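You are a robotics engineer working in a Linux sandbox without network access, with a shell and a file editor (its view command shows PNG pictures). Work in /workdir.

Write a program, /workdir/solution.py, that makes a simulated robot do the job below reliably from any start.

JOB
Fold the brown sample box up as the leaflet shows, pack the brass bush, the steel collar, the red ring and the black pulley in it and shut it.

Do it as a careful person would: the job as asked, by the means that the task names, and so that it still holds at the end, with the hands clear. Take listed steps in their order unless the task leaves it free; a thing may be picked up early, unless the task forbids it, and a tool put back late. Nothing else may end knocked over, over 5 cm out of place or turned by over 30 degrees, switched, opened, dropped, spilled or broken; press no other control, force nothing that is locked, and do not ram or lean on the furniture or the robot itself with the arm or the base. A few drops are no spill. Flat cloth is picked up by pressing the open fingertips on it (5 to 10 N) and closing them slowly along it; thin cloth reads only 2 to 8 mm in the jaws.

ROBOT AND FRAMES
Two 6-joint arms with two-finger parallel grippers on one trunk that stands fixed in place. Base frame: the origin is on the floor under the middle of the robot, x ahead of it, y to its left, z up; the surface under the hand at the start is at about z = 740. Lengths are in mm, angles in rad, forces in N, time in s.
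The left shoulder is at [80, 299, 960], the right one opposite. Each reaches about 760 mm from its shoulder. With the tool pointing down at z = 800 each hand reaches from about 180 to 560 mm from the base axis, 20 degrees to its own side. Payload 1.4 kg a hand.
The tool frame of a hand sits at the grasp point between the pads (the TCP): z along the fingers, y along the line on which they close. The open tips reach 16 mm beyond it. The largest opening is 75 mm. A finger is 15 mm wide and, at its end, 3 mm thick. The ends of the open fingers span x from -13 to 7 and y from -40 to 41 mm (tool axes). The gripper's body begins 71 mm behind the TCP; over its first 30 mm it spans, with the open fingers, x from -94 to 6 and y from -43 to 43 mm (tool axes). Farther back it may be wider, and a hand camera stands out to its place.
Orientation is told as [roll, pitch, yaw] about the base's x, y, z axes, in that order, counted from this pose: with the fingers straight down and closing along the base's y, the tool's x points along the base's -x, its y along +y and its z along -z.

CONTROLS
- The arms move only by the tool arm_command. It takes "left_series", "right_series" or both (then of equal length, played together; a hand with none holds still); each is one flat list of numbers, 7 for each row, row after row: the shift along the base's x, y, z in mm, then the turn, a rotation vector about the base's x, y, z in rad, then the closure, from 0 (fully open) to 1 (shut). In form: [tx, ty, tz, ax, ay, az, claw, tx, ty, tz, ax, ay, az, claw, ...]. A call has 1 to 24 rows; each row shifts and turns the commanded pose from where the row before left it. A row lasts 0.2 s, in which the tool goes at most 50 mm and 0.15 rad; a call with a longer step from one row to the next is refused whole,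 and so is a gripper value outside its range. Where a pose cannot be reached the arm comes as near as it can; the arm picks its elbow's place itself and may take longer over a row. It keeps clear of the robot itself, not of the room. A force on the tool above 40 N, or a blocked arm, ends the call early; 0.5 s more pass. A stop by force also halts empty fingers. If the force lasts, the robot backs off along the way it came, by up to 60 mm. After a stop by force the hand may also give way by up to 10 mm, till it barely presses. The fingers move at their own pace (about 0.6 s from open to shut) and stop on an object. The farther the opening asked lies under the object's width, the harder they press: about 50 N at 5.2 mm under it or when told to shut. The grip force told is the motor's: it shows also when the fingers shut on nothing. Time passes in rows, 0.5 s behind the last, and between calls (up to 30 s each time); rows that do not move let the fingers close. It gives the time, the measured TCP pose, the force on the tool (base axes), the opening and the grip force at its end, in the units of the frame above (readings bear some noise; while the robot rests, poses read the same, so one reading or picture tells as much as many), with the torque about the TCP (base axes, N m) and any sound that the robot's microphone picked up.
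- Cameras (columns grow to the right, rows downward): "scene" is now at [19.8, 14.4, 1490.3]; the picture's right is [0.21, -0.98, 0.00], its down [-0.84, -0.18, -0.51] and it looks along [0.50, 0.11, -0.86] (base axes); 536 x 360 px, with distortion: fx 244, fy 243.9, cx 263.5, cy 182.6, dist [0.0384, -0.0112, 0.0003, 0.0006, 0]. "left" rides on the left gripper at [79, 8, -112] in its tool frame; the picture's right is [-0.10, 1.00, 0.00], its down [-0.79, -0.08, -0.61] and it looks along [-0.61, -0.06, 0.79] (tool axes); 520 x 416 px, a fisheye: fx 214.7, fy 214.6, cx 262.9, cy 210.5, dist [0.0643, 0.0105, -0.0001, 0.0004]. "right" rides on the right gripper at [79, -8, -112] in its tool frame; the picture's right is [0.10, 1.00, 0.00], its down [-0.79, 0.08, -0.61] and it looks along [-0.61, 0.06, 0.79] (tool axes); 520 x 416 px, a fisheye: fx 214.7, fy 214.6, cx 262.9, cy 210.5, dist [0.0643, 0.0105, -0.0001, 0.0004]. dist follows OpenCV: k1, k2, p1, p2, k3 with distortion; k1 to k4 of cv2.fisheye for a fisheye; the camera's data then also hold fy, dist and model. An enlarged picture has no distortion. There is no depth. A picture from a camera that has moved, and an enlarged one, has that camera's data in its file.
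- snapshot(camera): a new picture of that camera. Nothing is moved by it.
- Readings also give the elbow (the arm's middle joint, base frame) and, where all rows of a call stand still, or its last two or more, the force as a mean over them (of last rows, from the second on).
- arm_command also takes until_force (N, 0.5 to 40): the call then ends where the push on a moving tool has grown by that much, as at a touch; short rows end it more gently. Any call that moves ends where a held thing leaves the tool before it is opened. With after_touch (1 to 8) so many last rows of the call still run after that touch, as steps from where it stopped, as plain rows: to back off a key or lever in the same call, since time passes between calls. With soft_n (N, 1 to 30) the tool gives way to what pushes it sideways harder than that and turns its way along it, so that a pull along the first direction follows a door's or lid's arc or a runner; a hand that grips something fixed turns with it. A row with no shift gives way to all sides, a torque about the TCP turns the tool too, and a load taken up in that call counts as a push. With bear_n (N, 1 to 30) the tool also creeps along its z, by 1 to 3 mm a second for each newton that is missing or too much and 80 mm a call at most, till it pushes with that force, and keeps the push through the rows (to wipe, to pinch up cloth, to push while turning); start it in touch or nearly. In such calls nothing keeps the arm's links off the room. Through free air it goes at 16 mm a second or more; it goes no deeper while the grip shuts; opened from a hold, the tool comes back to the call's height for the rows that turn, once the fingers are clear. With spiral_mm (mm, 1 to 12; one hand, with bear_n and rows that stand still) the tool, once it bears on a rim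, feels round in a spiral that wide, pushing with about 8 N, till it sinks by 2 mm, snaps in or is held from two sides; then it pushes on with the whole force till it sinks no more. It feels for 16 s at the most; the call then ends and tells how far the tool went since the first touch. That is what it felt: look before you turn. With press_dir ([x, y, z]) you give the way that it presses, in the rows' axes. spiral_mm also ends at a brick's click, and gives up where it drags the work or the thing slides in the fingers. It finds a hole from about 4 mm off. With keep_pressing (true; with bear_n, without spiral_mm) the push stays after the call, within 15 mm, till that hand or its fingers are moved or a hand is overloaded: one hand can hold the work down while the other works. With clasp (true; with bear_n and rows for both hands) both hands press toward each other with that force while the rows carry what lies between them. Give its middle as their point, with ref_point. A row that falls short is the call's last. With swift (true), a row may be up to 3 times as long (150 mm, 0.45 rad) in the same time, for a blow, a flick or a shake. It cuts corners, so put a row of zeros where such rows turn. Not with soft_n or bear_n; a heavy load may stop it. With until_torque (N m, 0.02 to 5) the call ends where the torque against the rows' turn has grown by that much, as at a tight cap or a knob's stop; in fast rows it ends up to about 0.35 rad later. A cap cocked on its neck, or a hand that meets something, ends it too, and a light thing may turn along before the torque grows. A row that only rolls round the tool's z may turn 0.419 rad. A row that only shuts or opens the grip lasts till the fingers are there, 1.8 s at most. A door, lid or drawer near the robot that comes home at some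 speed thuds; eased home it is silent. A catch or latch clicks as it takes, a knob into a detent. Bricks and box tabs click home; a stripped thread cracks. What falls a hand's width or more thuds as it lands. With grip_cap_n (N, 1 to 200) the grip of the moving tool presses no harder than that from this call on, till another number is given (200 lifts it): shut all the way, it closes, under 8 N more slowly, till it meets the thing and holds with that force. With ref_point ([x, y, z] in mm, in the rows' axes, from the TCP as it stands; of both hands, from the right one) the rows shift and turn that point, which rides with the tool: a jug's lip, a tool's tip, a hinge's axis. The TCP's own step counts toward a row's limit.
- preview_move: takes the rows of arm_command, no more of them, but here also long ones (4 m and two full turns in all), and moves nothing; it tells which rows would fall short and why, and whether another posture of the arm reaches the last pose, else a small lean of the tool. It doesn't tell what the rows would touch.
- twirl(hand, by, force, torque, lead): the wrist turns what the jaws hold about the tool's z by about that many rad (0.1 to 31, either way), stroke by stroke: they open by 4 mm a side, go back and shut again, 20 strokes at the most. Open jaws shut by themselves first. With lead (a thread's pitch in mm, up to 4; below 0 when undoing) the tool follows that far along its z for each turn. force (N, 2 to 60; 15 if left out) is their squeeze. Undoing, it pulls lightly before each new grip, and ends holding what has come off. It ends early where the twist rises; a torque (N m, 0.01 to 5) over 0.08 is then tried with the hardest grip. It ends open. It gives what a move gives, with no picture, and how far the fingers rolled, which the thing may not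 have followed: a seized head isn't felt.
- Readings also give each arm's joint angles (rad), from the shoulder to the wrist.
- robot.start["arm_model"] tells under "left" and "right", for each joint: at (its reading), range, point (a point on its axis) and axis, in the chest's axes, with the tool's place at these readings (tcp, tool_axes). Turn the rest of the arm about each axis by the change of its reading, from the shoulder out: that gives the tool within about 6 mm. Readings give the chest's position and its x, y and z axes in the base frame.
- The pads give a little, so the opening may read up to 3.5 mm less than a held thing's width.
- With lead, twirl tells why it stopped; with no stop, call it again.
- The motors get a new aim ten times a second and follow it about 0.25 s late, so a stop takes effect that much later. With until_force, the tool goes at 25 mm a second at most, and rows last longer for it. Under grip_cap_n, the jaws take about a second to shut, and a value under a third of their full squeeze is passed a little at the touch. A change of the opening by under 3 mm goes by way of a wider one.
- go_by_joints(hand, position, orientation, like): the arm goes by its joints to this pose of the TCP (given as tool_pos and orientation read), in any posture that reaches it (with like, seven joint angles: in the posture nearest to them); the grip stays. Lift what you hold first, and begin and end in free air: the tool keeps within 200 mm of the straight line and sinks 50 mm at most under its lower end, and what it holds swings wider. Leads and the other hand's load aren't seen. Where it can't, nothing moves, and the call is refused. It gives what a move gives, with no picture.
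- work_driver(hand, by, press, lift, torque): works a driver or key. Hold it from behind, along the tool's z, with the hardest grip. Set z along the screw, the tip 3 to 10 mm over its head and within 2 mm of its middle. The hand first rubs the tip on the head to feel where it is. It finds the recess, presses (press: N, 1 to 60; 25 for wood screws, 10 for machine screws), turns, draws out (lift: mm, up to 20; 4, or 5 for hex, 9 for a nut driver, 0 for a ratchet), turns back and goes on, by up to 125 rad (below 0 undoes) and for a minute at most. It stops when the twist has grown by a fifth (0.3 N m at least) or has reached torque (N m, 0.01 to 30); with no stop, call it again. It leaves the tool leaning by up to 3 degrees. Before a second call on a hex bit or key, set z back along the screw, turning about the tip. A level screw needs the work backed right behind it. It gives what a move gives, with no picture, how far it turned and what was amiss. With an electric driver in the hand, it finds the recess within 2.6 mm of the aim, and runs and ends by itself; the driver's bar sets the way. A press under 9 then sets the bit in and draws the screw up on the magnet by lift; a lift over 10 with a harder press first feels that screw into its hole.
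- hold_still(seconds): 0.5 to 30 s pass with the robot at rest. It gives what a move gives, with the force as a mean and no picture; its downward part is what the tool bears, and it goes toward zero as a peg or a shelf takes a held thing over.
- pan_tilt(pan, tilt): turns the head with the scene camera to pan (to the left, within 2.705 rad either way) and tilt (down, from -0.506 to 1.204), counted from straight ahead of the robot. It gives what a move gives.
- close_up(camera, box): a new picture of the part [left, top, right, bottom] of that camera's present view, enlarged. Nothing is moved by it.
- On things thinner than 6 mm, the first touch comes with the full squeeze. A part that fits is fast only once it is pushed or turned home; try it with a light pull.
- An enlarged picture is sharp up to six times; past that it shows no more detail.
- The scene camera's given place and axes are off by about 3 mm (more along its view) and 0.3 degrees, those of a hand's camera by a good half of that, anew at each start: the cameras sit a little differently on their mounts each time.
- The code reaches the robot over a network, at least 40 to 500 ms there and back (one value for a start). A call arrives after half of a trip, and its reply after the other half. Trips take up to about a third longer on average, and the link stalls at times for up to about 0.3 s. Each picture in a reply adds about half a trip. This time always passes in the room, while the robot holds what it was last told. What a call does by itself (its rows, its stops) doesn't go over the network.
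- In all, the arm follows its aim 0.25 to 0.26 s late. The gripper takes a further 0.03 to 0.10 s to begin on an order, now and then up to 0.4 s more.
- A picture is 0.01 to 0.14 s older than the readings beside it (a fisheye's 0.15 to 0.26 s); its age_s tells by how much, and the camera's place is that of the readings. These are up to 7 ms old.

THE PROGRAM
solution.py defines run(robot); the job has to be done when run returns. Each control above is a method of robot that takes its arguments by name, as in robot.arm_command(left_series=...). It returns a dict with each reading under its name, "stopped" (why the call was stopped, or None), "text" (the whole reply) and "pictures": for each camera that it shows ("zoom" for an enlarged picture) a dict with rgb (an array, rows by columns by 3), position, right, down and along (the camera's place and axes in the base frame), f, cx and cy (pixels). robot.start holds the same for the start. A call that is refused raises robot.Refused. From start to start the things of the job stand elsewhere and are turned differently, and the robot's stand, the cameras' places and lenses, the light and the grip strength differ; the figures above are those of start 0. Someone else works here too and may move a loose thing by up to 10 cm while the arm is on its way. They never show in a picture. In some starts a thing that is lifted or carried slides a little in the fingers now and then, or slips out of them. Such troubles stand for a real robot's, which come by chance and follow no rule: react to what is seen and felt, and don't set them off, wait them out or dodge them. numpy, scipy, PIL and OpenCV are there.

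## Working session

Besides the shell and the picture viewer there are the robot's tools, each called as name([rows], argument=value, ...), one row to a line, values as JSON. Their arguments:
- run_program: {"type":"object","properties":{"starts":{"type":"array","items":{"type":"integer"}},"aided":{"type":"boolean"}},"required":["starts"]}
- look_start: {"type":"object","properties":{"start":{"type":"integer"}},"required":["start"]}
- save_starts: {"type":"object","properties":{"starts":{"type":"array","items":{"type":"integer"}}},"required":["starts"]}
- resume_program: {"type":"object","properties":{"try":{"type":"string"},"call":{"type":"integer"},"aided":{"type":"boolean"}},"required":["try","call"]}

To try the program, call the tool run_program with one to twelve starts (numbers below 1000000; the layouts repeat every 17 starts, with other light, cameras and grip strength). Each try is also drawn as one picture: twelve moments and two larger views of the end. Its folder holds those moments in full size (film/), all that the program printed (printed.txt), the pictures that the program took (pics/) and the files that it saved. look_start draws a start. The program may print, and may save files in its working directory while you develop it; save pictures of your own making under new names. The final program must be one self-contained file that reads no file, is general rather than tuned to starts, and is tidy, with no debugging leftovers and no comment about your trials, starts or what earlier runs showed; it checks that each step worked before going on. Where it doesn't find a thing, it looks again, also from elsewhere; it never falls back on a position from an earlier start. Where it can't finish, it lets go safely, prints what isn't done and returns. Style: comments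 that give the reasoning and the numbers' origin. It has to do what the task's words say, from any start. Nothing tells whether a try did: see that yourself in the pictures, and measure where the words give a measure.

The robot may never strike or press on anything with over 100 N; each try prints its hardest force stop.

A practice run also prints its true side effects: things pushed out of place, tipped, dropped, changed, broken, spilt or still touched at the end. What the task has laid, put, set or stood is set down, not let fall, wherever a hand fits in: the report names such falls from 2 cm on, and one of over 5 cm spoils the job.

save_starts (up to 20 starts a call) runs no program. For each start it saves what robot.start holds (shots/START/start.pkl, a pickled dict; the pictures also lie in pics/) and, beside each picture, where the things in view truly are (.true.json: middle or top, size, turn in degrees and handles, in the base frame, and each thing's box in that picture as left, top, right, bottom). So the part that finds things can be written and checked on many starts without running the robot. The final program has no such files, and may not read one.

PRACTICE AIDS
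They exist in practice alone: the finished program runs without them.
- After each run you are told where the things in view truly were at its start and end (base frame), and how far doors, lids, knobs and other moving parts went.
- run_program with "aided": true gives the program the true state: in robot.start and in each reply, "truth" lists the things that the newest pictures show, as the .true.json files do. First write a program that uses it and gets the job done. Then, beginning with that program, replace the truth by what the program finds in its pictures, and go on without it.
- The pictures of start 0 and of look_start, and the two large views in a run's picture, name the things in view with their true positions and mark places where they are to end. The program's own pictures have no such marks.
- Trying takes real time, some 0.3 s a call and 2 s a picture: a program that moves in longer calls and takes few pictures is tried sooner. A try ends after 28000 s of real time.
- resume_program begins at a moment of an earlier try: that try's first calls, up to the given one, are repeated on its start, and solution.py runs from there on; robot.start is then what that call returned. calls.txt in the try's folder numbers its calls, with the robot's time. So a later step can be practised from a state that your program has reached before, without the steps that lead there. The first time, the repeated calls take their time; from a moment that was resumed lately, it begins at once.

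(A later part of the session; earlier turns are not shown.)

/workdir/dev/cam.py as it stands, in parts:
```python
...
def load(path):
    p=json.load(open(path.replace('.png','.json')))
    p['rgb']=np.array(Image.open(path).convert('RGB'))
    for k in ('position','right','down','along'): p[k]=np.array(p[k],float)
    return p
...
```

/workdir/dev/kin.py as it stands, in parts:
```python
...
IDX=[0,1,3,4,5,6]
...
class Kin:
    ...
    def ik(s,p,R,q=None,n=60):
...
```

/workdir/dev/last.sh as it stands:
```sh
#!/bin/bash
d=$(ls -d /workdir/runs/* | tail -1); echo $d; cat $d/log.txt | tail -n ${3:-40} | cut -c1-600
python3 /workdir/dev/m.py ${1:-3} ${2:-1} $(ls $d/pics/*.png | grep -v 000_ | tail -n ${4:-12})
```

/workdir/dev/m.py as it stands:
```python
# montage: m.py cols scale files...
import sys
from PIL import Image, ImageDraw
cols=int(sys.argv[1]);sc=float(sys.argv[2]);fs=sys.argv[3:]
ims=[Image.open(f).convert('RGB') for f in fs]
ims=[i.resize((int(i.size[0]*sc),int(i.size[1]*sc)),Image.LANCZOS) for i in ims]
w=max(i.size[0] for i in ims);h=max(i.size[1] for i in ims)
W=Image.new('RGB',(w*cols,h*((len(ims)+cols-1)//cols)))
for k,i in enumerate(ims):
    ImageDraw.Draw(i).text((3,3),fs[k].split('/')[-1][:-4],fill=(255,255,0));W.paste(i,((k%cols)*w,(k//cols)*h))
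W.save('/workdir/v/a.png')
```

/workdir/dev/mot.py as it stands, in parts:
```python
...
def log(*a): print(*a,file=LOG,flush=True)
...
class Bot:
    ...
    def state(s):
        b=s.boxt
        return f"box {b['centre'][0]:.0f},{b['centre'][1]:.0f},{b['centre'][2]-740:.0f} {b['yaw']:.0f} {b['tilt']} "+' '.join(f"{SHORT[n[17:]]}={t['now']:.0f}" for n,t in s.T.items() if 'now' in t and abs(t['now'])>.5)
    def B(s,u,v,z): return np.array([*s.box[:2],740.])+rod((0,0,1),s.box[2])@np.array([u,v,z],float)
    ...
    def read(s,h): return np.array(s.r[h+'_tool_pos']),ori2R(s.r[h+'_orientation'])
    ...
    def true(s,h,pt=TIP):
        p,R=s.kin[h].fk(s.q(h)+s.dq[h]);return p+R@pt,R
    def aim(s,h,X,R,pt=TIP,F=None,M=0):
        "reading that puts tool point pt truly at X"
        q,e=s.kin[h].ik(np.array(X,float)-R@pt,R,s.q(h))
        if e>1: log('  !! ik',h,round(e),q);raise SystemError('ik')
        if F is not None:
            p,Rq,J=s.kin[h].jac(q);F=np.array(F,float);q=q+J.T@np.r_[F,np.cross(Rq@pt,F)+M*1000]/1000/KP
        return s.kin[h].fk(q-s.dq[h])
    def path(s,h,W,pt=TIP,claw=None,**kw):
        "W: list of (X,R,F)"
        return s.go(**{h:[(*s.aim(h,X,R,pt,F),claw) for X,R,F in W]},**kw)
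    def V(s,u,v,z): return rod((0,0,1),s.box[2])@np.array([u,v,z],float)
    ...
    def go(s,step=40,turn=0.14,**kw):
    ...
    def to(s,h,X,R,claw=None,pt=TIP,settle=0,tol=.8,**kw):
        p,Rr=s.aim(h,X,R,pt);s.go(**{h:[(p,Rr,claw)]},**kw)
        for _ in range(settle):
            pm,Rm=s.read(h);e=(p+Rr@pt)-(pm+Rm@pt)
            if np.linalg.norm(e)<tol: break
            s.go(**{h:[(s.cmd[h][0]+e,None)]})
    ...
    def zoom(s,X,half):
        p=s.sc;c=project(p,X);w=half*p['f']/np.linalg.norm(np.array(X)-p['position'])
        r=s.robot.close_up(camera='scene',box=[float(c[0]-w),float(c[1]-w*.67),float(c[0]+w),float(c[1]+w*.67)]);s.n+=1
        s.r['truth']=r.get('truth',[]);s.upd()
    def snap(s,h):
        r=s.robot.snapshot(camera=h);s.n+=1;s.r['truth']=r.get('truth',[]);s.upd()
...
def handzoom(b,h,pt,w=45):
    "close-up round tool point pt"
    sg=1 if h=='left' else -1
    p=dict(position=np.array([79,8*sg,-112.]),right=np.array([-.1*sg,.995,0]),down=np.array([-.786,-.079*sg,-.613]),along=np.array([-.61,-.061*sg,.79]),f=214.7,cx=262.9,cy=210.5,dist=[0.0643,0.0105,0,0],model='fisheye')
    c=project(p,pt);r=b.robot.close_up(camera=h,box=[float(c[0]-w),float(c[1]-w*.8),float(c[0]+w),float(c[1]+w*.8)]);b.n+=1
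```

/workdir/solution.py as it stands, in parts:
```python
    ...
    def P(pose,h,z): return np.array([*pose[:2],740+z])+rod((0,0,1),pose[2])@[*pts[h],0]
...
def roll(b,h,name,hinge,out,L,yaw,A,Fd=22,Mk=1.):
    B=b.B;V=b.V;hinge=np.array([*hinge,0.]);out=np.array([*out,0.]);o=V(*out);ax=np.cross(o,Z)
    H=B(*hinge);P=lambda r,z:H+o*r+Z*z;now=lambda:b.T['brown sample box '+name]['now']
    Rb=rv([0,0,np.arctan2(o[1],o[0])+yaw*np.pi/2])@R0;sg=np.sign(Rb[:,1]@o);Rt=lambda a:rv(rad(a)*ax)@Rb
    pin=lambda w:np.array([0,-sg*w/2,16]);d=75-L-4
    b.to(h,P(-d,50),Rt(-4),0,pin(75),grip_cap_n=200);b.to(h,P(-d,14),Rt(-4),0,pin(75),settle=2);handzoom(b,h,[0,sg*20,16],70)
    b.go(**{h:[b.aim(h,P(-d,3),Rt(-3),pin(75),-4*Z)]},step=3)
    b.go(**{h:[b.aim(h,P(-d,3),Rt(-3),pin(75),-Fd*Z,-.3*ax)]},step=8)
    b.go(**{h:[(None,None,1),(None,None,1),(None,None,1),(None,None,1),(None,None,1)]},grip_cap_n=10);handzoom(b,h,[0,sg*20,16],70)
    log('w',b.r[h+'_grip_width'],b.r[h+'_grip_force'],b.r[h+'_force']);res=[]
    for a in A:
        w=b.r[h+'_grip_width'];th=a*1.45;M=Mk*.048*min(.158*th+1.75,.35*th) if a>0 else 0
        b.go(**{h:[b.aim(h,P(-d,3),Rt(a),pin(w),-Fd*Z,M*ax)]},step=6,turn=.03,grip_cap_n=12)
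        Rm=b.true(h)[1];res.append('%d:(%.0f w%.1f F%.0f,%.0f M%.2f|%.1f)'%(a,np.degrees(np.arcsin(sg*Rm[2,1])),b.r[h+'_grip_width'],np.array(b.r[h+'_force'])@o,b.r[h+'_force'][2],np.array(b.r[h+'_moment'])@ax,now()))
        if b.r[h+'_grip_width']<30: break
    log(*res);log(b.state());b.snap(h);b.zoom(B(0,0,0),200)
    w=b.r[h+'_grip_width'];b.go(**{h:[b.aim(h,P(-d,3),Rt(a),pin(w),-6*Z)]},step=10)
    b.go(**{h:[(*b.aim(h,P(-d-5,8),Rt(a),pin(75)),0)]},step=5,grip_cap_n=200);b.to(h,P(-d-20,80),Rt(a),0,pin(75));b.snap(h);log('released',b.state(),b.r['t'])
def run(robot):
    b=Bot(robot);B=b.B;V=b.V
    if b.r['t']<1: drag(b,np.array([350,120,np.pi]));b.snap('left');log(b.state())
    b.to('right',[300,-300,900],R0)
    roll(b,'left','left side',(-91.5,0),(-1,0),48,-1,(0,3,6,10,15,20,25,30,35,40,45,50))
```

run_program(starts=[0], aided=true)

```text
start 0: the program ran to its end; ended at 47 s after 27 calls; force stops 0; side effects: none; picture: runs/019_start0/film.png
truly, at the start (base frame, mm): brown sample box middle [463.0, 143.0, 741.0], turned 170.0 degrees; brass bush middle [308.0, 502.0, 750.0], turned 49.0 degrees; brown sample box inside top [463.0, 141.0, 743.0], turned 170.0 degrees; steel collar middle [524.0, -161.0, 748.0], turned 71.0 degrees; red ring middle [423.0, -233.0, 749.0], turned 56.0 degrees; black pulley middle [324.0, 431.0, 749.0], turned 2.0 degrees; brown sample box right lid wing middle [325.0, -35.0, 741.0], turned to 0.0 degrees (shut 90.0, open 0.0); brown sample box right front ear middle [367.0, 264.0, 741.0], turned to -0.0 degrees (shut 90.0, open 0.0); brown sample box right back ear middle [332.0, 64.0, 741.0], turned to 0.0 degrees (shut 90.0, open 0.0); brown sample box right side middle [349.0, 163.0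, 741.0], turned to 0.0 degrees (shut 90.0, open 0.0); brown sample box lid middle [429.0, -50.0, 741.0], turned to 0.0 degrees (shut 90.0, open 0.0); brown sample box lid flap middle [413.0, -140.0, 741.0], turned to 0.0 degrees (shut 90.0, open 0.0); brown sample box wall top middle [485.0, 269.0, 741.0], turned to -0.0 degrees (shut 90.0, open 0.0); brown sample box front wall middle [480.0, 242.0, 741.0], turned to -0.0 degrees (shut 90.0, open 0.0); brown sample box inner wall middle [490.0, 296.0, 741.0], turned to 0.0 degrees (shut 90.0, open 0.0); brown sample box back wall middle [446.0, 44.0, 741.0], turned to -0.0 degrees (shut 90.0, open 0.0)
truly, at the end (base frame, mm): brown sample box middle [365.0, 127.0, 741.0], turned 175.0 degrees; brown sample box inside top [365.0, 126.0, 743.0], turned 175.0 degrees; steel collar middle [524.0, -161.0, 748.0], turned 71.0 degrees; red ring middle [423.0, -233.0, 749.0], turned 56.0 degrees; black pulley middle [324.0, 431.0, 749.0], turned 2.0 degrees; brown sample box left side middle [481.0, 117.0, 744.0], turned to 5.3 degrees (shut 90.0, open 0.0); brown sample box left front ear middle [490.0, 219.0, 744.0], turned to 0.1 degrees (shut 90.0, open 0.0); brown sample box left back ear middle [471.0, 17.0, 744.0], turned to 0.2 degrees (shut 90.0, open 0.0); brown sample box front wall middle [375.0, 228.0, 742.0], turned to 0.1 degrees (shut 90.0, open 0.0); brown sample box back wall middle [356.0, 27.0, 741.0], turned to 0.0 degrees (shut 90.0, open 0.0); brown sample box wall top middle [377.0, 255.0, 742.0], turned to 0.1 degrees (shut 90.0, open 0.0); brown sample box inner wall middle [379.0, 282.0, 742.0], turned to 0.1 degrees (shut 90.0, open 0.0); brown sample box lid flap middle [339.0, -159.0,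 742.0], turned to 0.1 degrees (shut 90.0, open 0.0); brown sample box left lid wing middle [452.0, -81.0, 742.0], turned to 0.1 degrees (shut 90.0, open 0.0); brown sample box right side middle [250.0, 138.0, 742.0], turned to 0.1 degrees (shut 90.0, open 0.0); brown sample box lid middle [348.0, -68.0, 741.0], turned to -0.0 degrees (shut 90.0, open 0.0)
truly, parts that move: brown sample box right lid wing turns from 90 (shut) to 0 (open) degrees: 0 at the start, 0 to 0.2 on the way, 0.2 at the end; brown sample box right front ear turns from 90 (shut) to 0 (open) degrees: -0 at the start, -0 to 0.1 on the way, 0.1 at the end; brown sample box right back ear turns from 90 (shut) to 0 (open) degrees: 0 at the start, 0 to 0 on the way, 0 at the end; brown sample box right side turns from 90 (shut) to 0 (open) degrees: 0 at the start, 0 to 0.1 on the way, 0.1 at the end; brown sample box lid turns from 90 (shut) to 0 (open) degrees: 0 at the start, -0.1 to 0 on the way, -0 at the end; brown sample box lid flap turns from 90 (shut) to 0 (open) degrees: 0 at the start, 0 to 0.1 on the way, 0.1 at the end; brown sample box wall top turns from 90 (shut) to 0 (open) degrees: -0 at the start, -0 to 0.1 on the way, 0.1 at the end; brown sample box front wall turns from 90 (shut) to 0 (open) degrees: -0 at the start, -0 to 0.1 on the way, 0.1 at the end
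```

```bash
cd /workdir; dev/last.sh 5 .6 40 5
```

```text
/workdir/runs/019_start0
box 374,126,2 174 0 
w 59.4 9.7 [-1.1, 0.3, 20.0]
0:(2 w59.4 F1,20 M-0.82|5.8) 3:(5 w59.2 F2,20 M-0.76|9.5) 6:(8 w58.7 F1,19 M-0.85|13.4) 10:(12 w58.3 F0,20 M-0.73|18.6) 15:(16 w45.1 F-1,18 M-0.41|5.3) 20:(20 w20.2 F-0,16 M-0.21|5.3)
box 382,125,1 173 0 s-=5
released box 365,127,1 175 0 s-=5 46.6
```

View /workdir/v/a.png

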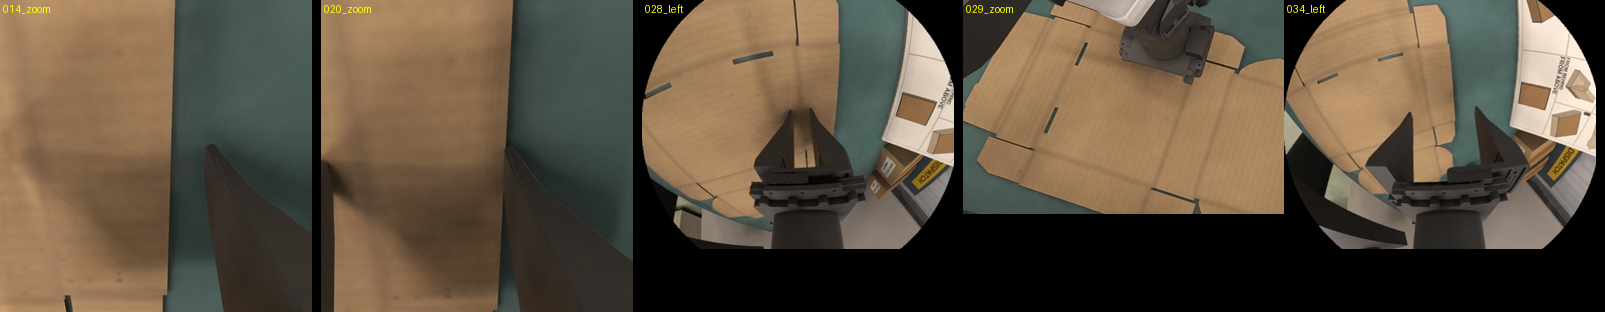

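```bash
cd /workdir; sed -i 's/turn=.03,grip_cap_n=12/turn=.03,grip_cap_n=18/; s/Fd=22/Fd=26/; s/d=75-L-4/d=75-L+3/' solution.py
```

```text
(no output)
```

run_program(starts=[0], aided=true)

```text
start 0: the program ran to its end; ended at 48 s after 28 calls; force stops 0; side effects: none; picture: runs/020_start0/film.png
truly, at the start (base frame, mm): brown sample box middle [463.0, 143.0, 741.0], turned 170.0 degrees; brass bush middle [308.0, 502.0, 750.0], turned 49.0 degrees; brown sample box inside top [463.0, 141.0, 743.0], turned 170.0 degrees; steel collar middle [524.0, -161.0, 748.0], turned 71.0 degrees; red ring middle [423.0, -233.0, 749.0], turned 56.0 degrees; black pulley middle [324.0, 431.0, 749.0], turned 2.0 degrees; brown sample box right lid wing middle [325.0, -35.0, 741.0], turned to 0.0 degrees (shut 90.0, open 0.0); brown sample box right front ear middle [367.0, 264.0, 741.0], turned to -0.0 degrees (shut 90.0, open 0.0); brown sample box right back ear middle [332.0, 64.0, 741.0], turned to 0.0 degrees (shut 90.0, open 0.0); brown sample box right side middle [349.0, 163.0, 741.0], turned to 0.0 degrees (shut 90.0, open 0.0); brown sample box lid middle [429.0, -50.0, 741.0], turned to 0.0 degrees (shut 90.0, open 0.0); brown sample box lid flap middle [413.0, -140.0, 741.0], turned to 0.0 degrees (shut 90.0, open 0.0); brown sample box wall top middle [485.0, 269.0, 741.0], turned to -0.0 degrees (shut 90.0, open 0.0); brown sample box front wall middle [480.0, 242.0, 741.0], turned to -0.0 degrees (shut 90.0, open 0.0); brown sample box inner wall middle [490.0, 296.0, 741.0], turned to 0.0 degrees (shut 90.0, open 0.0); brown sample box back wall middle [446.0, 44.0, 741.0], turned to -0.0 degrees (shut 90.0, open 0.0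)
truly, at the end (base frame, mm): brown sample box middle [350.0, 127.0, 742.0], turned 175.0 degrees; brown sample box inside top [350.0, 126.0, 743.0], turned 175.0 degrees; steel collar middle [524.0, -161.0, 748.0], turned 71.0 degrees; red ring middle [423.0, -233.0, 749.0], turned 56.0 degrees; black pulley middle [324.0, 431.0, 749.0], turned 2.0 degrees; brown sample box left side middle [465.0, 118.0, 745.0], turned to 9.4 degrees (shut 90.0, open 0.0); brown sample box left front ear middle [474.0, 220.0, 745.0], turned to 0.1 degrees (shut 90.0, open 0.0); brown sample box left back ear middle [457.0, 18.0, 745.0], turned to 0.1 degrees (shut 90.0, open 0.0); brown sample box front wall middle [359.0, 228.0, 742.0], turned to 0.1 degrees (shut 90.0, open 0.0); brown sample box back wall middle [342.0, 27.0, 741.0], turned to -0.0 degrees (shut 90.0, open 0.0); brown sample box wall top middle [361.0, 255.0, 742.0], turned to 0.1 degrees (shut 90.0, open 0.0); brown sample box inner wall middle [363.0, 282.0, 742.0], turned to 0.0 degrees (shut 90.0, open 0.0); brown sample box lid flap middle [326.0, -159.0, 742.0], turned to 0.3 degrees (shut 90.0, open 0.0); brown sample box left lid wing middle [439.0, -80.0, 742.0], turned to 0.1 degrees (shut 90.0, open 0.0); brown sample box right side middle [235.0, 137.0, 742.0], turned to 0.1 degrees (shut 90.0, open 0.0); brown sample box lid middle [334.0, -68.0, 741.0], turned to 0.0 degrees (shut 90.0, open 0.0)
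truly, parts that move: brown sample box right lid wing turns from 90 (shut) to 0 (open) degrees: 0 at the start, 0 to 0.1 on the way, 0.1 at the end; brown sample box right front ear turns from 90 (shut) to 0 (open) degrees: -0 at the start, -0 to 0.1 on the way, 0.1 at the end; brown sample box right back ear turns from 90 (shut) to 0 (open) degrees: 0 at the start, 0 to 0 on the way, 0 at the end; brown sample box right side turns from 90 (shut) to 0 (open) degrees: 0 at the start, 0 to 0.1 on the way, 0.1 at the end; brown sample box lid turns from 90 (shut) to 0 (open) degrees: 0 at the start, -0.1 to 0 on the way, 0 at the end; brown sample box lid flap turns from 90 (shut) to 0 (open) degrees: 0 at the start, 0 to 0.3 on the way, 0.3 at the end; brown sample box wall top turns from 90 (shut) to 0 (open) degrees: -0 at the start, -0 to 0.1 on the way, 0.1 at the end; brown sample box front wall turns from 90 (shut) to 0 (open) degrees: -0 at the start, -0 to 0.1 on the way, 0.1 at the end
```

```bash
cd /workdir; dev/last.sh 5 .6 40 5
```

```text
/workdir/runs/020_start0
box 372,125,2 174 0 
w 68.2 7.7 [-2.0, 1.1, 23.4]
0:(1 w68.0 F2,23 M-0.98|5.0) 3:(4 w67.8 F2,23 M-1.06|9.7) 6:(7 w67.3 F1,23 M-0.98|14.0) 10:(11 w66.7 F1,23 M-0.96|19.5) 15:(16 w63.6 F2,22 M-0.86|26.4) 20:(22 w47.3 F0,20 M-0.31|9.4) 25:(25 w12.3 F3,16 M-0.02|9.4)
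box 377,125,1 173 0 s-=9
released box 350,127,2 175 0 s-=9 47.9
```

```bash
cd /workdir; python3 - <<'E'
s=open('/workdir/solution.py').read()
s=s.replace("th=a*1.45;","th=a*1.45+a0;").replace("pin=lambda","a0=now();pin=lambda").replace("min(.158*th+1.75,.35*th)","min(.158*th+1.75,.35*(th-a0))")
s=s.replace("handzoom(b,h,[0,sg*20,16],70)","pass").replace("b.zoom(B(0,0,0),200)","")
s=s.replace("b.aim(h,P(-d,3),Rt(a),pin(w),-6*Z)]},step=10)","b.aim(h,P(-d,3),Rt(a),pin(w),-12*Z)]},step=10,grip_cap_n=3)")
s=s.replace("(0,3,6,10,15,20,25,30,35,40,45,50)","(0,5,10,15,20,25,30,35,40,45,50,55)")
open('/workdir/solution.py','w').write(s)
E
tail -3 runs/020_start0/calls.txt
```

```text
26 46.8 s arm_command
27 47.9 s arm_command
28 48.1 s snapshot
```

resume_program(try="020_start0", call=28, aided=true)

```text
start 0: the program crashed; ended at 78 s after 16 calls; force stops 0; side effects: none; picture: runs/021_start0/film.png
truly, at the start (base frame, mm): brown sample box middle [463.0, 143.0, 741.0], turned 170.0 degrees; brass bush middle [308.0, 502.0, 750.0], turned 49.0 degrees; brown sample box inside top [463.0, 141.0, 743.0], turned 170.0 degrees; steel collar middle [524.0, -161.0, 748.0], turned 71.0 degrees; red ring middle [423.0, -233.0, 749.0], turned 56.0 degrees; black pulley middle [324.0, 431.0, 749.0], turned 2.0 degrees; brown sample box right lid wing middle [325.0, -35.0, 741.0], turned to 0.0 degrees (shut 90.0, open 0.0); brown sample box right front ear middle [367.0, 264.0, 741.0], turned to -0.0 degrees (shut 90.0, open 0.0); brown sample box right back ear middle [332.0, 64.0, 741.0], turned to 0.0 degrees (shut 90.0, open 0.0); brown sample box right side middle [349.0, 163.0, 741.0], turned to 0.0 degrees (shut 90.0, open 0.0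); brown sample box lid middle [429.0, -50.0, 741.0], turned to 0.0 degrees (shut 90.0, open 0.0); brown sample box lid flap middle [413.0, -140.0, 741.0], turned to 0.0 degrees (shut 90.0, open 0.0); brown sample box wall top middle [485.0, 269.0, 741.0], turned to -0.0 degrees (shut 90.0, open 0.0); brown sample box front wall middle [480.0, 242.0, 741.0], turned to -0.0 degrees (shut 90.0, open 0.0); brown sample box inner wall middle [490.0, 296.0, 741.0], turned to 0.0 degrees (shut 90.0, open 0.0); brown sample box back wall middle [446.0, 44.0, 741.0], turned to -0.0 degrees (shut 90.0, open 0.0)
truly, at the end (base frame, mm): brown sample box middle [341.0, 130.0, 742.0], turned 174.0 degrees; brass bush middle [308.0, 502.0, 750.0], turned 49.0 degrees; brown sample box inside top [340.0, 128.0, 743.0], turned 174.0 degrees; steel collar middle [524.0, -161.0, 748.0], turned 71.0 degrees; red ring middle [423.0, -233.0, 749.0], turned 56.0 degrees; black pulley middle [324.0, 431.0, 749.0], turned 2.0 degrees; brown sample box left side middle [454.0, 119.0, 751.0], turned to 22.7 degrees (shut 90.0, open 0.0); brown sample box left back ear middle [444.0, 19.0, 751.0], turned to 0.1 degrees (shut 90.0, open 0.0); brown sample box left front ear middle [464.0, 221.0, 751.0], turned to 0.0 degrees (shut 90.0, open 0.0); brown sample box back wall middle [331.0, 30.0, 742.0], turned to 0.1 degrees (shut 90.0, open 0.0); brown sample box front wall middle [350.0, 230.0, 742.0], turned to 0.4 degrees (shut 90.0, open 0.0); brown sample box wall top middle [353.0, 258.0, 742.0], turned to 0.1 degrees (shut 90.0, open 0.0); brown sample box inner wall middle [356.0, 285.0, 742.0], turned to 0.0 degrees (shut 90.0, open 0.0); brown sample box left lid wing middle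 [426.0, -78.0, 742.0], turned to 0.1 degrees (shut 90.0, open 0.0); brown sample box right side middle [226.0, 141.0, 742.0], turned to 0.1 degrees (shut 90.0, open 0.0); brown sample box lid middle [322.0, -65.0, 742.0], turned to -0.1 degrees (shut 90.0, open 0.0)
truly, parts that move: brown sample box right lid wing turns from 90 (shut) to 0 (open) degrees: 0 at the start, 0 to 0.1 on the way, 0.1 at the end; brown sample box right front ear turns from 90 (shut) to 0 (open) degrees: -0 at the start, -0 to 0.1 on the way, 0.1 at the end; brown sample box right back ear turns from 90 (shut) to 0 (open) degrees: 0 at the start, 0 to 0 on the way, 0 at the end; brown sample box right side turns from 90 (shut) to 0 (open) degrees: 0 at the start, 0 to 0.1 on the way, 0.1 at the end; brown sample box lid turns from 90 (shut) to 0 (open) degrees: 0 at the start, -0.1 to 0 on the way, -0.1 at the end; brown sample box lid flap turns from 90 (shut) to 0 (open) degrees: 0 at the start, 0 to 0.3 on the way, 0.3 at the end; brown sample box wall top turns from 90 (shut) to 0 (open) degrees: -0 at the start, -0 to 0.1 on the way, 0.1 at the end; brown sample box front wall turns from 90 (shut) to 0 (open) degrees: -0 at the start, -0 to 0.4 on the way, 0.4 at the end
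Traceback (most recent call last):
  File "solution.py", line 36, in run
    roll(b,'left','left side',(-91.5,0),(-1,0),48,-1,(0,5,10,15,20,25,30,35,40,45,50,55))
    ~~~~^^^^^^^^^^^^^^^^^^^^^^^^^^^^^^^^^^^^^^^^^^^^^^^^^^^^^^^^^^^^^^^^^^^^^^^^^^^^^^^^^
  File "solution.py", line 26, in roll
    b.go(**{h:[b.aim(h,P(-d,3),Rt(a),pin(w),-Fd*Z,M*ax)]},step=6,turn=.03,grip_cap_n=18)
    ~~~~^^^^^^^^^^^^^^^^^^^^^^^^^^^^^^^^^^^^^^^^^^^^^^^^^^^^^^^^^^^^^^^^^^^^^^^^^^^^^^^^
  File "/workdir/dev/mot.py", line 72, in go
    if 'out of reach' in s.r['text'] or (s.r['stopped'] and 'until_force' not in kw): raise SystemError('stop')
                                                                                      ^^^^^^^^^^^^^^^^^^^^^^^^^
SystemError: stop
```

```bash
cd /workdir; dev/last.sh 5 .6 40 5
```

```text
/workdir/runs/021_start0
resumed 0.699496692104084
w 70.2 7.5 [-2.6, 0.9, 23.6]
   > stopped in row 2 (left hand): the arm was blocked (hand on something outside); the commanded pose is now the measured one
```

```bash
cd /workdir; cat > dev/t6.py <<'E'
import sys,pickle;sys.path.insert(0,'dev')
from kin import *
np.set_printoptions(precision=2,suppress=True,linewidth=170)
st=pickle.load(open('shots/0/start.pkl','rb'));h=sys.argv[2];K=Kin(st['arm_model'][h],np.array(st['chest position']))
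for c,cl,r,box in pickle.load(open(sys.argv[1]+'/cmd.pkl','rb'))[-int(sys.argv[3]):]:
    q=np.array(r[h+'_joint angles'])[IDX];qc=K.ik(*c[h],q)[0]
    print(r['t'],'q',q,'dq',qc-q,'dp',(c[h][0]-r[h+'_tool_pos']).round(),'F',r[h+'_force'],'w',r[h+'_grip_width'],r[h+'_orientation'])
E
python3 dev/t6.py runs/021_start0 left 9;  python3 dev/m.py 3 1 runs/021_start0/film/{09,10,11}*
```

```text
57.6 q [ 0.55  0.91  1.43  0.76  1.56 -1.08] dq [-0.01  0.12  0.04 -0.12 -0.07 -0.03] dp [-17.   1. -60.] F [-5.2, 0.8, 25.1] w 74.1 [0.028, -0.028, -1.625]
64.0 q [ 0.54  0.91  1.43  0.76  1.56 -1.08] dq [-0.01  0.12  0.04 -0.11 -0.07 -0.02] dp [-19.   0. -60.] F [-2.6, 0.9, 23.6] w 70.2 [0.035, -0.026, -1.626]
65.1 q [ 0.55  0.86  1.52  0.67  1.57 -1.08] dq [-0.    0.11  0.06 -0.11 -0.06 -0.01] dp [-22.   4. -57.] F [-1.2, 0.1, 23.6] w 69.3 [0.084, -0.045, -1.632]
66.6 q [ 0.56  0.78  1.65  0.53  1.6  -1.06] dq [-0.    0.11  0.06 -0.07 -0.06  0.  ] dp [-33.   9. -57.] F [0.3, -1.1, 24.8] w 68.4 [0.171, -0.056, -1.634]
67.8 q [ 0.59  0.72  1.77  0.4   1.65 -1.05] dq [-0.    0.11  0.06 -0.03 -0.08  0.01] dp [-42.  15. -56.] F [0.8, -0.8, 24.4] w 67.3 [0.257, -0.061, -1.635]
70.2 q [ 0.61  0.67  1.89  0.23  1.7  -1.04] dq [-0.01  0.1   0.07  0.05 -0.1   0.02] dp [-59.  22. -58.] F [0.6, 0.4, 20.6] w 54.8 [0.368, -0.07, -1.637]
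72.0 q [ 0.62  0.63  2.02  0.04  1.74 -1.03] dq [ 0.    0.08  0.07  0.15 -0.12  0.04] dp [-80.  31. -60.] F [3.2, 0.1, 17.6] w 44.2 [0.482, -0.096, -1.64]
74.0 q [ 0.65  0.59  2.13 -0.11  1.79 -1.03] dq [ 0.01  0.08  0.07  0.2  -0.13  0.05] dp [-89.  38. -64.] F [4.5, -0.6, 16.8] w 43.3 [0.562, -0.105, -1.648]
75.5 q [ 0.68  0.57  2.21 -0.23  1.83 -1.02] dq [ 0.    0.08  0.08  0.21 -0.13  0.06] dp [-91.  43. -67.] F [5.5, -0.7, 15.9] w 43.1 [0.626, -0.11, -1.653]
```

View /workdir/v/a.png

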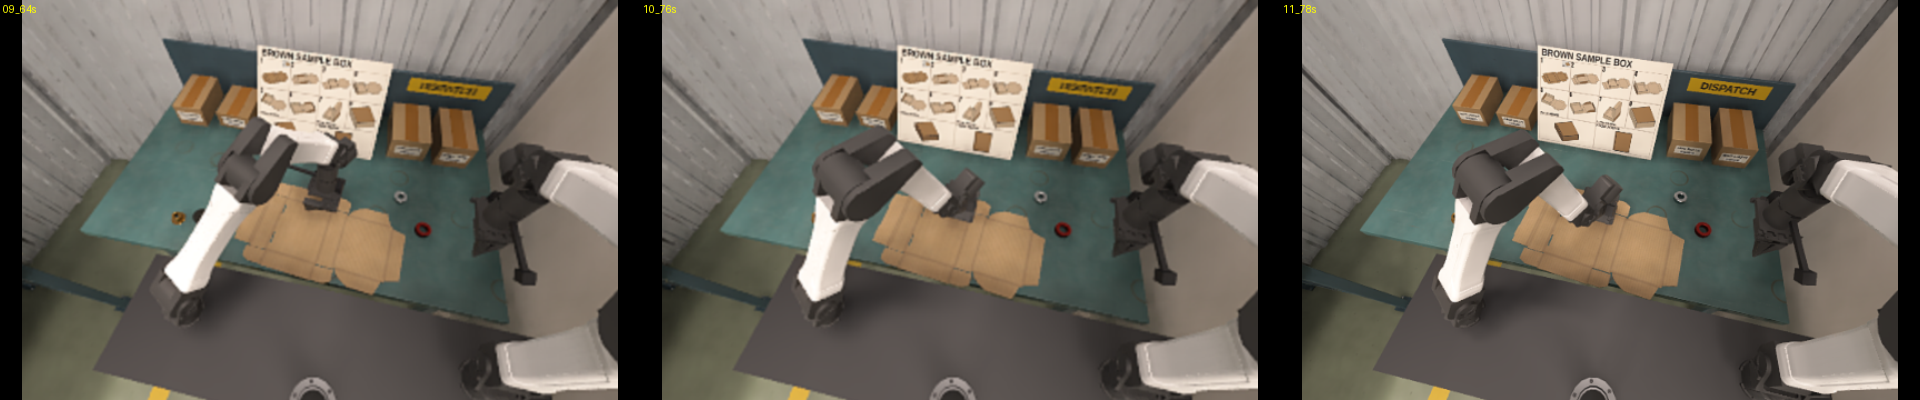

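```bash
cd /workdir
cp solution.py dev/exp021.py; tail -2 runs/021_start0/calls.txt; python3 - <<'E'
s=open('/workdir/solution.py').read()
s=s[:s.index('def run(robot)')]+'''def pinch(b,h,name,hinge,out,L,yaw,top,pitch,hold=0,dx=-8):
    B=b.B;V=b.V;hinge=np.array([*hinge,1.5]);out=np.array([*out,0.]);o=V(*out);ax=np.cross(o,Z)
    H=B(*hinge)+dx*o;P=lambda r,z:H+o*r+Z*z;now=lambda:b.T['brown sample box '+name]['now']
    Rb=rv(rad(pitch)*V(1,0,0))@rv([0,0,np.arctan2(o[1],o[0])+yaw*np.pi/2])@R0;sg=np.sign(Rb[:,1]@o);Rt=lambda a:rv(rad(a-90)*ax)@Rb
    po=lambda w:np.array([0,sg*w/2,16]);a0=now();a=max(a0+15,60);c,s=np.cos(rad(a)),np.sin(rad(a))
    e=L*np.array([np.cos(rad(a0)),np.sin(rad(a0))]);dep=min(36,(e[1]-2)/s);tip=e-dep*np.array([c,s])+6*np.array([s,-c*0])
    b.to(h,P(*(tip+60*np.array([c,s]))),Rt(a),1-45/75,po(45),grip_cap_n=200);b.to(h,P(*(tip+6*np.array([c,s]))),Rt(a),None,po(45),settle=1);b.snap(h)
    b.go(**{h:[b.aim(h,P(*tip),Rt(a),po(45))]},step=3)
    b.go(**{h:[(*b.aim(h,P(*tip),Rt(a),po(w),-2*Z),1-w/75) for w in (35,25,15,5)]})
    r=L-dep;pt=po(3)
    def arc(a,M,Fd=6):
        b.go(**{h:[(*b.aim(h,P(r*np.cos(rad(a)),r*np.sin(rad(a))),Rt(a),pt,-Fd*Z,M*ax),1)]},step=10,turn=.06)
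        Rm=b.true(h)[1];res.append('%d:(%.0f w%.1f F%.0f,%.0f M%.2f|%.1f)'%(a,np.degrees(np.arctan2(-Rm[2,2],-Rm[:,2]@o)),b.r[h+'_grip_width'],np.array(b.r[h+'_force'])@o,b.r[h+'_force'][2],np.array(b.r[h+'_moment'])@ax,now()))
    res=[];M=lambda a:.048*min(.158*a+1.75,.35*(a-a0));arc(a,M(a));b.snap(h)
    try:
        for a in np.linspace(a,top,int((top-a)/15)+2)[1:]: arc(a,M(a),4+M(a)/.18)
        if hold: b.robot.hold_still(seconds=hold)
        b.snap(h);arc(.58*top,0,2)
    finally: log(*res)
    a=.58*top;c,s=np.cos(rad(a)),np.sin(rad(a))
    b.go(**{h:[(*b.aim(h,P(r*c,r*s),Rt(a)),.6),(None,None,.6),(None,None,.6),b.aim(h,P(75*c,75*s),Rt(a))]},step=15);b.snap(h);log('released',b.state(),b.r['t'])
def run(robot):
    b=Bot(robot);B=b.B;V=b.V;h='left'
    b.cmd[h]=b.read(h);p,R=b.cmd[h];b.go(left=[(p,R,0),(p,R,0),(p,R,0),(p-R[:,2]*80,R,0)],step=10);b.snap(h);log(b.state())
    pinch(b,h,'left side',(-91.5,0),(-1,0),48,-1,100,25)
    pinch(b,h,'left side',(-91.5,0),(-1,0),48,-1,100,10,hold=15)
    pinch(b,h,'left side',(-91.5,0),(-1,0),48,-1,125,0)
    pinch(b,h,'left side',(-91.5,0),(-1,0),48,-1,148,0)
'''
open('/workdir/solution.py','w').write(s)
E
```

```text
43 75.5 s arm_command
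44 77.6 s arm_command
```

resume_program(try="021_start0", call=44, aided=true)

```text
start 0: the program crashed; ended at 81 s after 2 calls; force stops 0; side effects: none; picture: runs/022_start0/film.png
truly, at the start (base frame, mm): brown sample box middle [463.0, 143.0, 741.0], turned 170.0 degrees; brass bush middle [308.0, 502.0, 750.0], turned 49.0 degrees; brown sample box inside top [463.0, 141.0, 743.0], turned 170.0 degrees; steel collar middle [524.0, -161.0, 748.0], turned 71.0 degrees; red ring middle [423.0, -233.0, 749.0], turned 56.0 degrees; black pulley middle [324.0, 431.0, 749.0], turned 2.0 degrees; brown sample box right lid wing middle [325.0, -35.0, 741.0], turned to 0.0 degrees (shut 90.0, open 0.0); brown sample box right front ear middle [367.0, 264.0, 741.0], turned to -0.0 degrees (shut 90.0, open 0.0); brown sample box right back ear middle [332.0, 64.0, 741.0], turned to 0.0 degrees (shut 90.0, open 0.0); brown sample box right side middle [349.0, 163.0, 741.0], turned to 0.0 degrees (shut 90.0, open 0.0); brown sample box lid middle [429.0, -50.0, 741.0], turned to 0.0 degrees (shut 90.0, open 0.0); brown sample box lid flap middle [413.0, -140.0, 741.0], turned to 0.0 degrees (shut 90.0, open 0.0); brown sample box wall top middle [485.0, 269.0, 741.0], turned to -0.0 degrees (shut 90.0, open 0.0); brown sample box front wall middle [480.0, 242.0, 741.0], turned to -0.0 degrees (shut 90.0, open 0.0); brown sample box inner wall middle [490.0, 296.0, 741.0], turned to 0.0 degrees (shut 90.0, open 0.0); brown sample box back wall middle [446.0, 44.0, 741.0], turned to -0.0 degrees (shut 90.0, open 0.0)
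truly, at the end (base frame, mm): brown sample box middle [328.0, 130.0, 742.0], turned 176.0 degrees; brown sample box inside top [328.0, 128.0, 743.0], turned 176.0 degrees; steel collar middle [524.0, -161.0, 748.0], turned 71.0 degrees; red ring middle [423.0, -233.0, 749.0], turned 56.0 degrees; black pulley middle [324.0, 431.0, 749.0], turned 2.0 degrees; brown sample box left side middle [442.0, 122.0, 751.0], turned to 22.7 degrees (shut 90.0, open 0.0); brown sample box front wall middle [335.0, 230.0, 742.0], turned to 0.1 degrees (shut 90.0, open 0.0); brown sample box left front ear middle [448.0, 224.0, 751.0], turned to 0.0 degrees (shut 90.0, open 0.0); brown sample box back wall middle [321.0, 29.0, 742.0], turned to -0.0 degrees (shut 90.0, open 0.0); brown sample box left back ear middle [435.0, 22.0, 751.0], turned to 0.1 degrees (shut 90.0, open 0.0); brown sample box wall top middle [337.0, 257.0, 742.0], turned to 0.1 degrees (shut 90.0, open 0.0); brown sample box inner wall middle [338.0, 284.0, 742.0], turned to 0.0 degrees (shut 90.0, open 0.0); brown sample box right side middle [213.0, 137.0, 742.0], turned to 0.1 degrees (shut 90.0, open 0.0); brown sample box right front ear middle [220.0, 239.0, 742.0], turned to 0.2 degrees (shut 90.0, open 0.0); brown sample box right back ear middle [206.0, 37.0, 742.0], turned to 0.5 degrees (shut 90.0, open 0.0); brown sample box lid middle [315.0, -66.0, 741.0], turned to 0.0 degrees (shut 90.0, open 0.0)
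truly, parts that move: brown sample box right lid wing turns from 90 (shut) to 0 (open) degrees: 0 at the start, 0 to 0 on the way, 0 at the end; brown sample box right front ear turns from 90 (shut) to 0 (open) degrees: -0 at the start, -0 to 0.2 on the way, 0.2 at the end; brown sample box right back ear turns from 90 (shut) to 0 (open) degrees: 0 at the start, 0 to 0.5 on the way, 0.5 at the end; brown sample box right side turns from 90 (shut) to 0 (open) degrees: 0 at the start, 0 to 0.1 on the way, 0.1 at the end; brown sample box lid turns from 90 (shut) to 0 (open) degrees: 0 at the start, -0.2 to 0 on the way, 0 at the end; brown sample box lid flap turns from 90 (shut) to 0 (open) degrees: 0 at the start, 0 to 0.3 on the way, 0.3 at the end; brown sample box wall top turns from 90 (shut) to 0 (open) degrees: -0 at the start, -0 to 0.1 on the way, 0.1 at the end; brown sample box front wall turns from 90 (shut) to 0 (open) degrees: -0 at the start, -0 to 0.4 on the way, 0.1 at the end
Traceback (most recent call last):
  File "solution.py", line 56, in run
    pinch(b,h,'left side',(-91.5,0),(-1,0),48,-1,100,25)
    ~~~~~^^^^^^^^^^^^^^^^^^^^^^^^^^^^^^^^^^^^^^^^^^^^^^^
  File "solution.py", line 38, in pinch
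    b.to(h,P(*(tip+60*np.array([c,s]))),Rt(a),1-45/75,po(45),grip_cap_n=200);b.to(h,P(*(tip+6*np.array([c,s]))),Rt(a),None,po(45),settle=1);b.snap(h)
    ~~~~^^^^^^^^^^^^^^^^^^^^^^^^^^^^^^^^^^^^^^^^^^^^^^^^^^^^^^^^^^^^^^^^^^^^
  File "/workdir/dev/mot.py", line 79, in to
    p,Rr=s.aim(h,X,R,pt);s.go(**{h:[(p,Rr,claw)]},**kw)
         ~~~~~^^^^^^^^^^
  File "/workdir/dev/mot.py", line 45, in aim
    if e>1: log('  !! ik',h,round(e),q);raise SystemError('ik')
                                        ^^^^^^^^^^^^^^^^^^^^^^^
SystemError: ik
```

```bash
cd /workdir; dev/last.sh 6 .5 40 12
```

```text
/workdir/runs/022_start0
resumed 17.506800675209856
box 328,130,2 176 0 s-=23
  !! ik left 133 [ 0.3  1.3  0.4  1.5  1.  -1.3]
```

View /workdir/v/a.png

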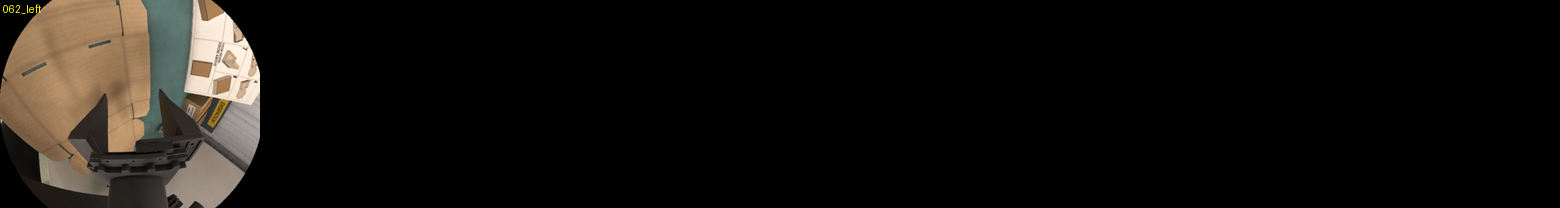

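```bash
cd /workdir; python3 - <<'E'
s=open('/workdir/solution.py').read()
s=s.replace("a=max(a0+15,60)","a=max(a0+15,82)")
s=s[:s.index('def run(robot)')]+'''def roll3(b,h,name,hinge,out,L,yaw,A,Fd=10,dx=-8):
    B=b.B;V=b.V;hinge=np.array([*hinge,0.]);out=np.array([*out,0.]);o=V(*out);ax=np.cross(o,Z)
    H=B(*hinge)+dx*o;P=lambda r,z:H+o*r+Z*z;now=lambda:b.T['brown sample box '+name]['now']
    Rb=rv([0,0,np.arctan2(o[1],o[0])+yaw*np.pi/2])@R0;sg=np.sign(Rb[:,1]@o);Rt=lambda a:rv(rad(a)*ax)@Rb
    a0=now();pin=lambda w:np.array([0,-sg*w/2,16]);d=4
    b.to(h,P(-d,50),Rt(-2),.2,pin(60),grip_cap_n=200);b.to(h,P(-d,14),Rt(-2),.2,pin(60),settle=2)
    b.go(**{h:[b.aim(h,P(-d,3),Rt(-2),pin(60),-4*Z)]},step=3)
    b.go(**{h:[(*b.aim(h,P(-d,3),Rt(-2),pin(45),-Fd*Z),1)]+[(None,None,1)]*4},step=8,grip_cap_n=8)
    log('w',b.r[h+'_grip_width'],b.r[h+'_grip_force'],b.r[h+'_force']);res=[]
    try:
      for a in A:
        w=b.r[h+'_grip_width'];th=a+a0;M=.048*min(.158*th+1.75,.35*(th-a0))
        b.go(**{h:[b.aim(h,P(0,3),Rt(a),pin(w),-Fd*Z,M*ax)]},step=10,turn=.05,grip_cap_n=10)
        Rm=b.true(h)[1];res.append('%d:(%.0f w%.1f F%.0f,%.0f M%.2f|%.1f)'%(a,np.degrees(np.arcsin(sg*Rm[2,1])),b.r[h+'_grip_width'],np.array(b.r[h+'_force'])@o,b.r[h+'_force'][2],np.array(b.r[h+'_moment'])@ax,now()))
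        if b.r[h+'_grip_width']<20: break
    finally: log(*res);log(b.state())
    b.snap(h);w=b.r[h+'_grip_width'];b.go(**{h:[b.aim(h,P(0,3),Rt(10),pin(w),-3*Z)]},step=10)
    b.go(**{h:[(*b.aim(h,P(-8,8),Rt(10),pin(60)),.2)]},step=5,grip_cap_n=200);b.to(h,P(-8,70),Rt(0),.2,pin(60));b.snap(h);log('released',b.state(),b.r['t'])
def run(robot):
    b=Bot(robot);B=b.B;V=b.V;h='left'
    b.snap(h);log(b.state())
    roll3(b,h,'left side',(-91.5,0),(-1,0),48,-1,(10,20,30,40,50,55))
    pinch(b,h,'left side',(-91.5,0),(-1,0),48,-1,100,0)
    pinch(b,h,'left side',(-91.5,0),(-1,0),48,-1,100,0,hold=15)
    pinch(b,h,'left side',(-91.5,0),(-1,0),48,-1,125,0)
    pinch(b,h,'left side',(-91.5,0),(-1,0),48,-1,148,0)
'''
open('/workdir/solution.py','w').write(s)
E
tail -1 runs/022_start0/calls.txt
```

```text
46 81.1 s snapshot
```

resume_program(try="022_start0", call=46, aided=true)

```text
start 0: the program crashed; ended at 110 s after 24 calls; force stops 0; side effects: none; picture: runs/023_start0/film.png
truly, at the start (base frame, mm): brown sample box middle [463.0, 143.0, 741.0], turned 170.0 degrees; brass bush middle [308.0, 502.0, 750.0], turned 49.0 degrees; brown sample box inside top [463.0, 141.0, 743.0], turned 170.0 degrees; steel collar middle [524.0, -161.0, 748.0], turned 71.0 degrees; red ring middle [423.0, -233.0, 749.0], turned 56.0 degrees; black pulley middle [324.0, 431.0, 749.0], turned 2.0 degrees; brown sample box right lid wing middle [325.0, -35.0, 741.0], turned to 0.0 degrees (shut 90.0, open 0.0); brown sample box right front ear middle [367.0, 264.0, 741.0], turned to -0.0 degrees (shut 90.0, open 0.0); brown sample box right back ear middle [332.0, 64.0, 741.0], turned to 0.0 degrees (shut 90.0, open 0.0); brown sample box right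 side middle [349.0, 163.0, 741.0], turned to 0.0 degrees (shut 90.0, open 0.0); brown sample box lid middle [429.0, -50.0, 741.0], turned to 0.0 degrees (shut 90.0, open 0.0); brown sample box lid flap middle [413.0, -140.0, 741.0], turned to 0.0 degrees (shut 90.0, open 0.0); brown sample box wall top middle [485.0, 269.0, 741.0], turned to -0.0 degrees (shut 90.0, open 0.0); brown sample box front wall middle [480.0, 242.0, 741.0], turned to -0.0 degrees (shut 90.0, open 0.0); brown sample box inner wall middle [490.0, 296.0, 741.0], turned to 0.0 degrees (shut 90.0, open 0.0); brown sample box back wall middle [446.0, 44.0, 741.0], turned to -0.0 degrees (shut 90.0, open 0.0)
truly, at the end (base frame, mm): brown sample box middle [285.0, 119.0, 741.0], turned -176.0 degrees; brown sample box inside top [285.0, 118.0, 743.0], turned -176.0 degrees; steel collar middle [524.0, -161.0, 748.0], turned 71.0 degrees; red ring middle [423.0, -233.0, 749.0], turned 56.0 degrees; black pulley middle [324.0, 431.0, 749.0], turned 2.0 degrees; brown sample box left side middle [400.0, 128.0, 746.0], turned to 11.6 degrees (shut 90.0, open 0.0); brown sample box left front ear middle [392.0, 230.0, 746.0], turned to 0.1 degrees (shut 90.0, open 0.0); brown sample box left back ear middle [406.0, 28.0, 746.0], turned to 0.2 degrees (shut 90.0, open 0.0); brown sample box front wall middle [277.0, 220.0, 742.0], turned to 0.3 degrees (shut 90.0, open 0.0); brown sample box back wall middle [292.0, 19.0, 741.0], turned to -0.0 degrees (shut 90.0, open 0.0); brown sample box wall top middle [276.0, 247.0, 742.0], turned to 0.1 degrees (shut 90.0, open 0.0); brown sample box inner wall middle [274.0, 274.0, 742.0], turned to 0.0 degrees (shut 90.0, open 0.0); brown sample box right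 side middle [169.0, 111.0, 742.0], turned to 0.1 degrees (shut 90.0, open 0.0); brown sample box left lid wing middle [404.0, -72.0, 742.0], turned to 1.1 degrees (shut 90.0, open 0.0); brown sample box lid flap middle [305.0, -167.0, 742.0], turned to 0.3 degrees (shut 90.0, open 0.0); brown sample box right front ear middle [162.0, 213.0, 742.0], turned to 0.2 degrees (shut 90.0, open 0.0)
truly, parts that move: brown sample box right lid wing turns from 90 (shut) to 0 (open) degrees: 0 at the start, 0 to 0 on the way, 0 at the end; brown sample box right front ear turns from 90 (shut) to 0 (open) degrees: -0 at the start, -0 to 0.2 on the way, 0.2 at the end; brown sample box right back ear turns from 90 (shut) to 0 (open) degrees: 0 at the start, 0 to 0.5 on the way, 0.5 at the end; brown sample box right side turns from 90 (shut) to 0 (open) degrees: 0 at the start, 0 to 0.1 on the way, 0.1 at the end; brown sample box lid turns from 90 (shut) to 0 (open) degrees: 0 at the start, -0.1 to 0.2 on the way, -0 at the end; brown sample box lid flap turns from 90 (shut) to 0 (open) degrees: 0 at the start, 0 to 0.3 on the way, 0.3 at the end; brown sample box wall top turns from 90 (shut) to 0 (open) degrees: -0 at the start, -0 to 0.1 on the way, 0.1 at the end; brown sample box front wall turns from 90 (shut) to 0 (open) degrees: -0 at the start, -0 to 0.4 on the way, 0.3 at the end
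Traceback (most recent call last):
  File "solution.py", line 75, in run
    pinch(b,h,'left side',(-91.5,0),(-1,0),48,-1,100,0)
    ~~~~~^^^^^^^^^^^^^^^^^^^^^^^^^^^^^^^^^^^^^^^^^^^^^^
  File "solution.py", line 49, in pinch
    b.snap(h);arc(.58*top,0,2)
              ~~~^^^^^^^^^^^^^
  File "solution.py", line 43, in arc
    b.go(**{h:[(*b.aim(h,P(r*np.cos(rad(a)),r*np.sin(rad(a))),Rt(a),pt,-Fd*Z,M*ax),1)]},step=10,turn=.06)
                 ~~~~~^^^^^^^^^^^^^^^^^^^^^^^^^^^^^^^^^^^^^^^^^^^^^^^^^^^^^^^^^^^^
  File "/workdir/dev/mot.py", line 45, in aim
    if e>1: log('  !! ik',h,round(e),q);raise SystemError('ik')
                                        ^^^^^^^^^^^^^^^^^^^^^^^
SystemError: ik
```

```bash
cd /workdir; dev/last.sh 6 .5 40 18
```

```text
/workdir/runs/023_start0
resumed 0.625515643318764
box 328,130,2 176 0 s-=23
w 35.0 5.2 [1.5, -0.3, 12.9]
10:(11 w14.3 F3,12 M-0.12|2.5)
box 336,133,4 174 1 s-=2 w-=1
released box 307,133,1 177 0 s-=12 w-=1 97.3
  !! ik left 107 [ 0.5  1.5  0.1  1.5  1.4 -1.2]
82:(81 w0.0 F2,-1 M-0.04|11.6) 91:(89 w0.0 F1,-1 M-0.01|11.6) 100:(96 w0.0 F2,-1 M-0.06|11.6)
```

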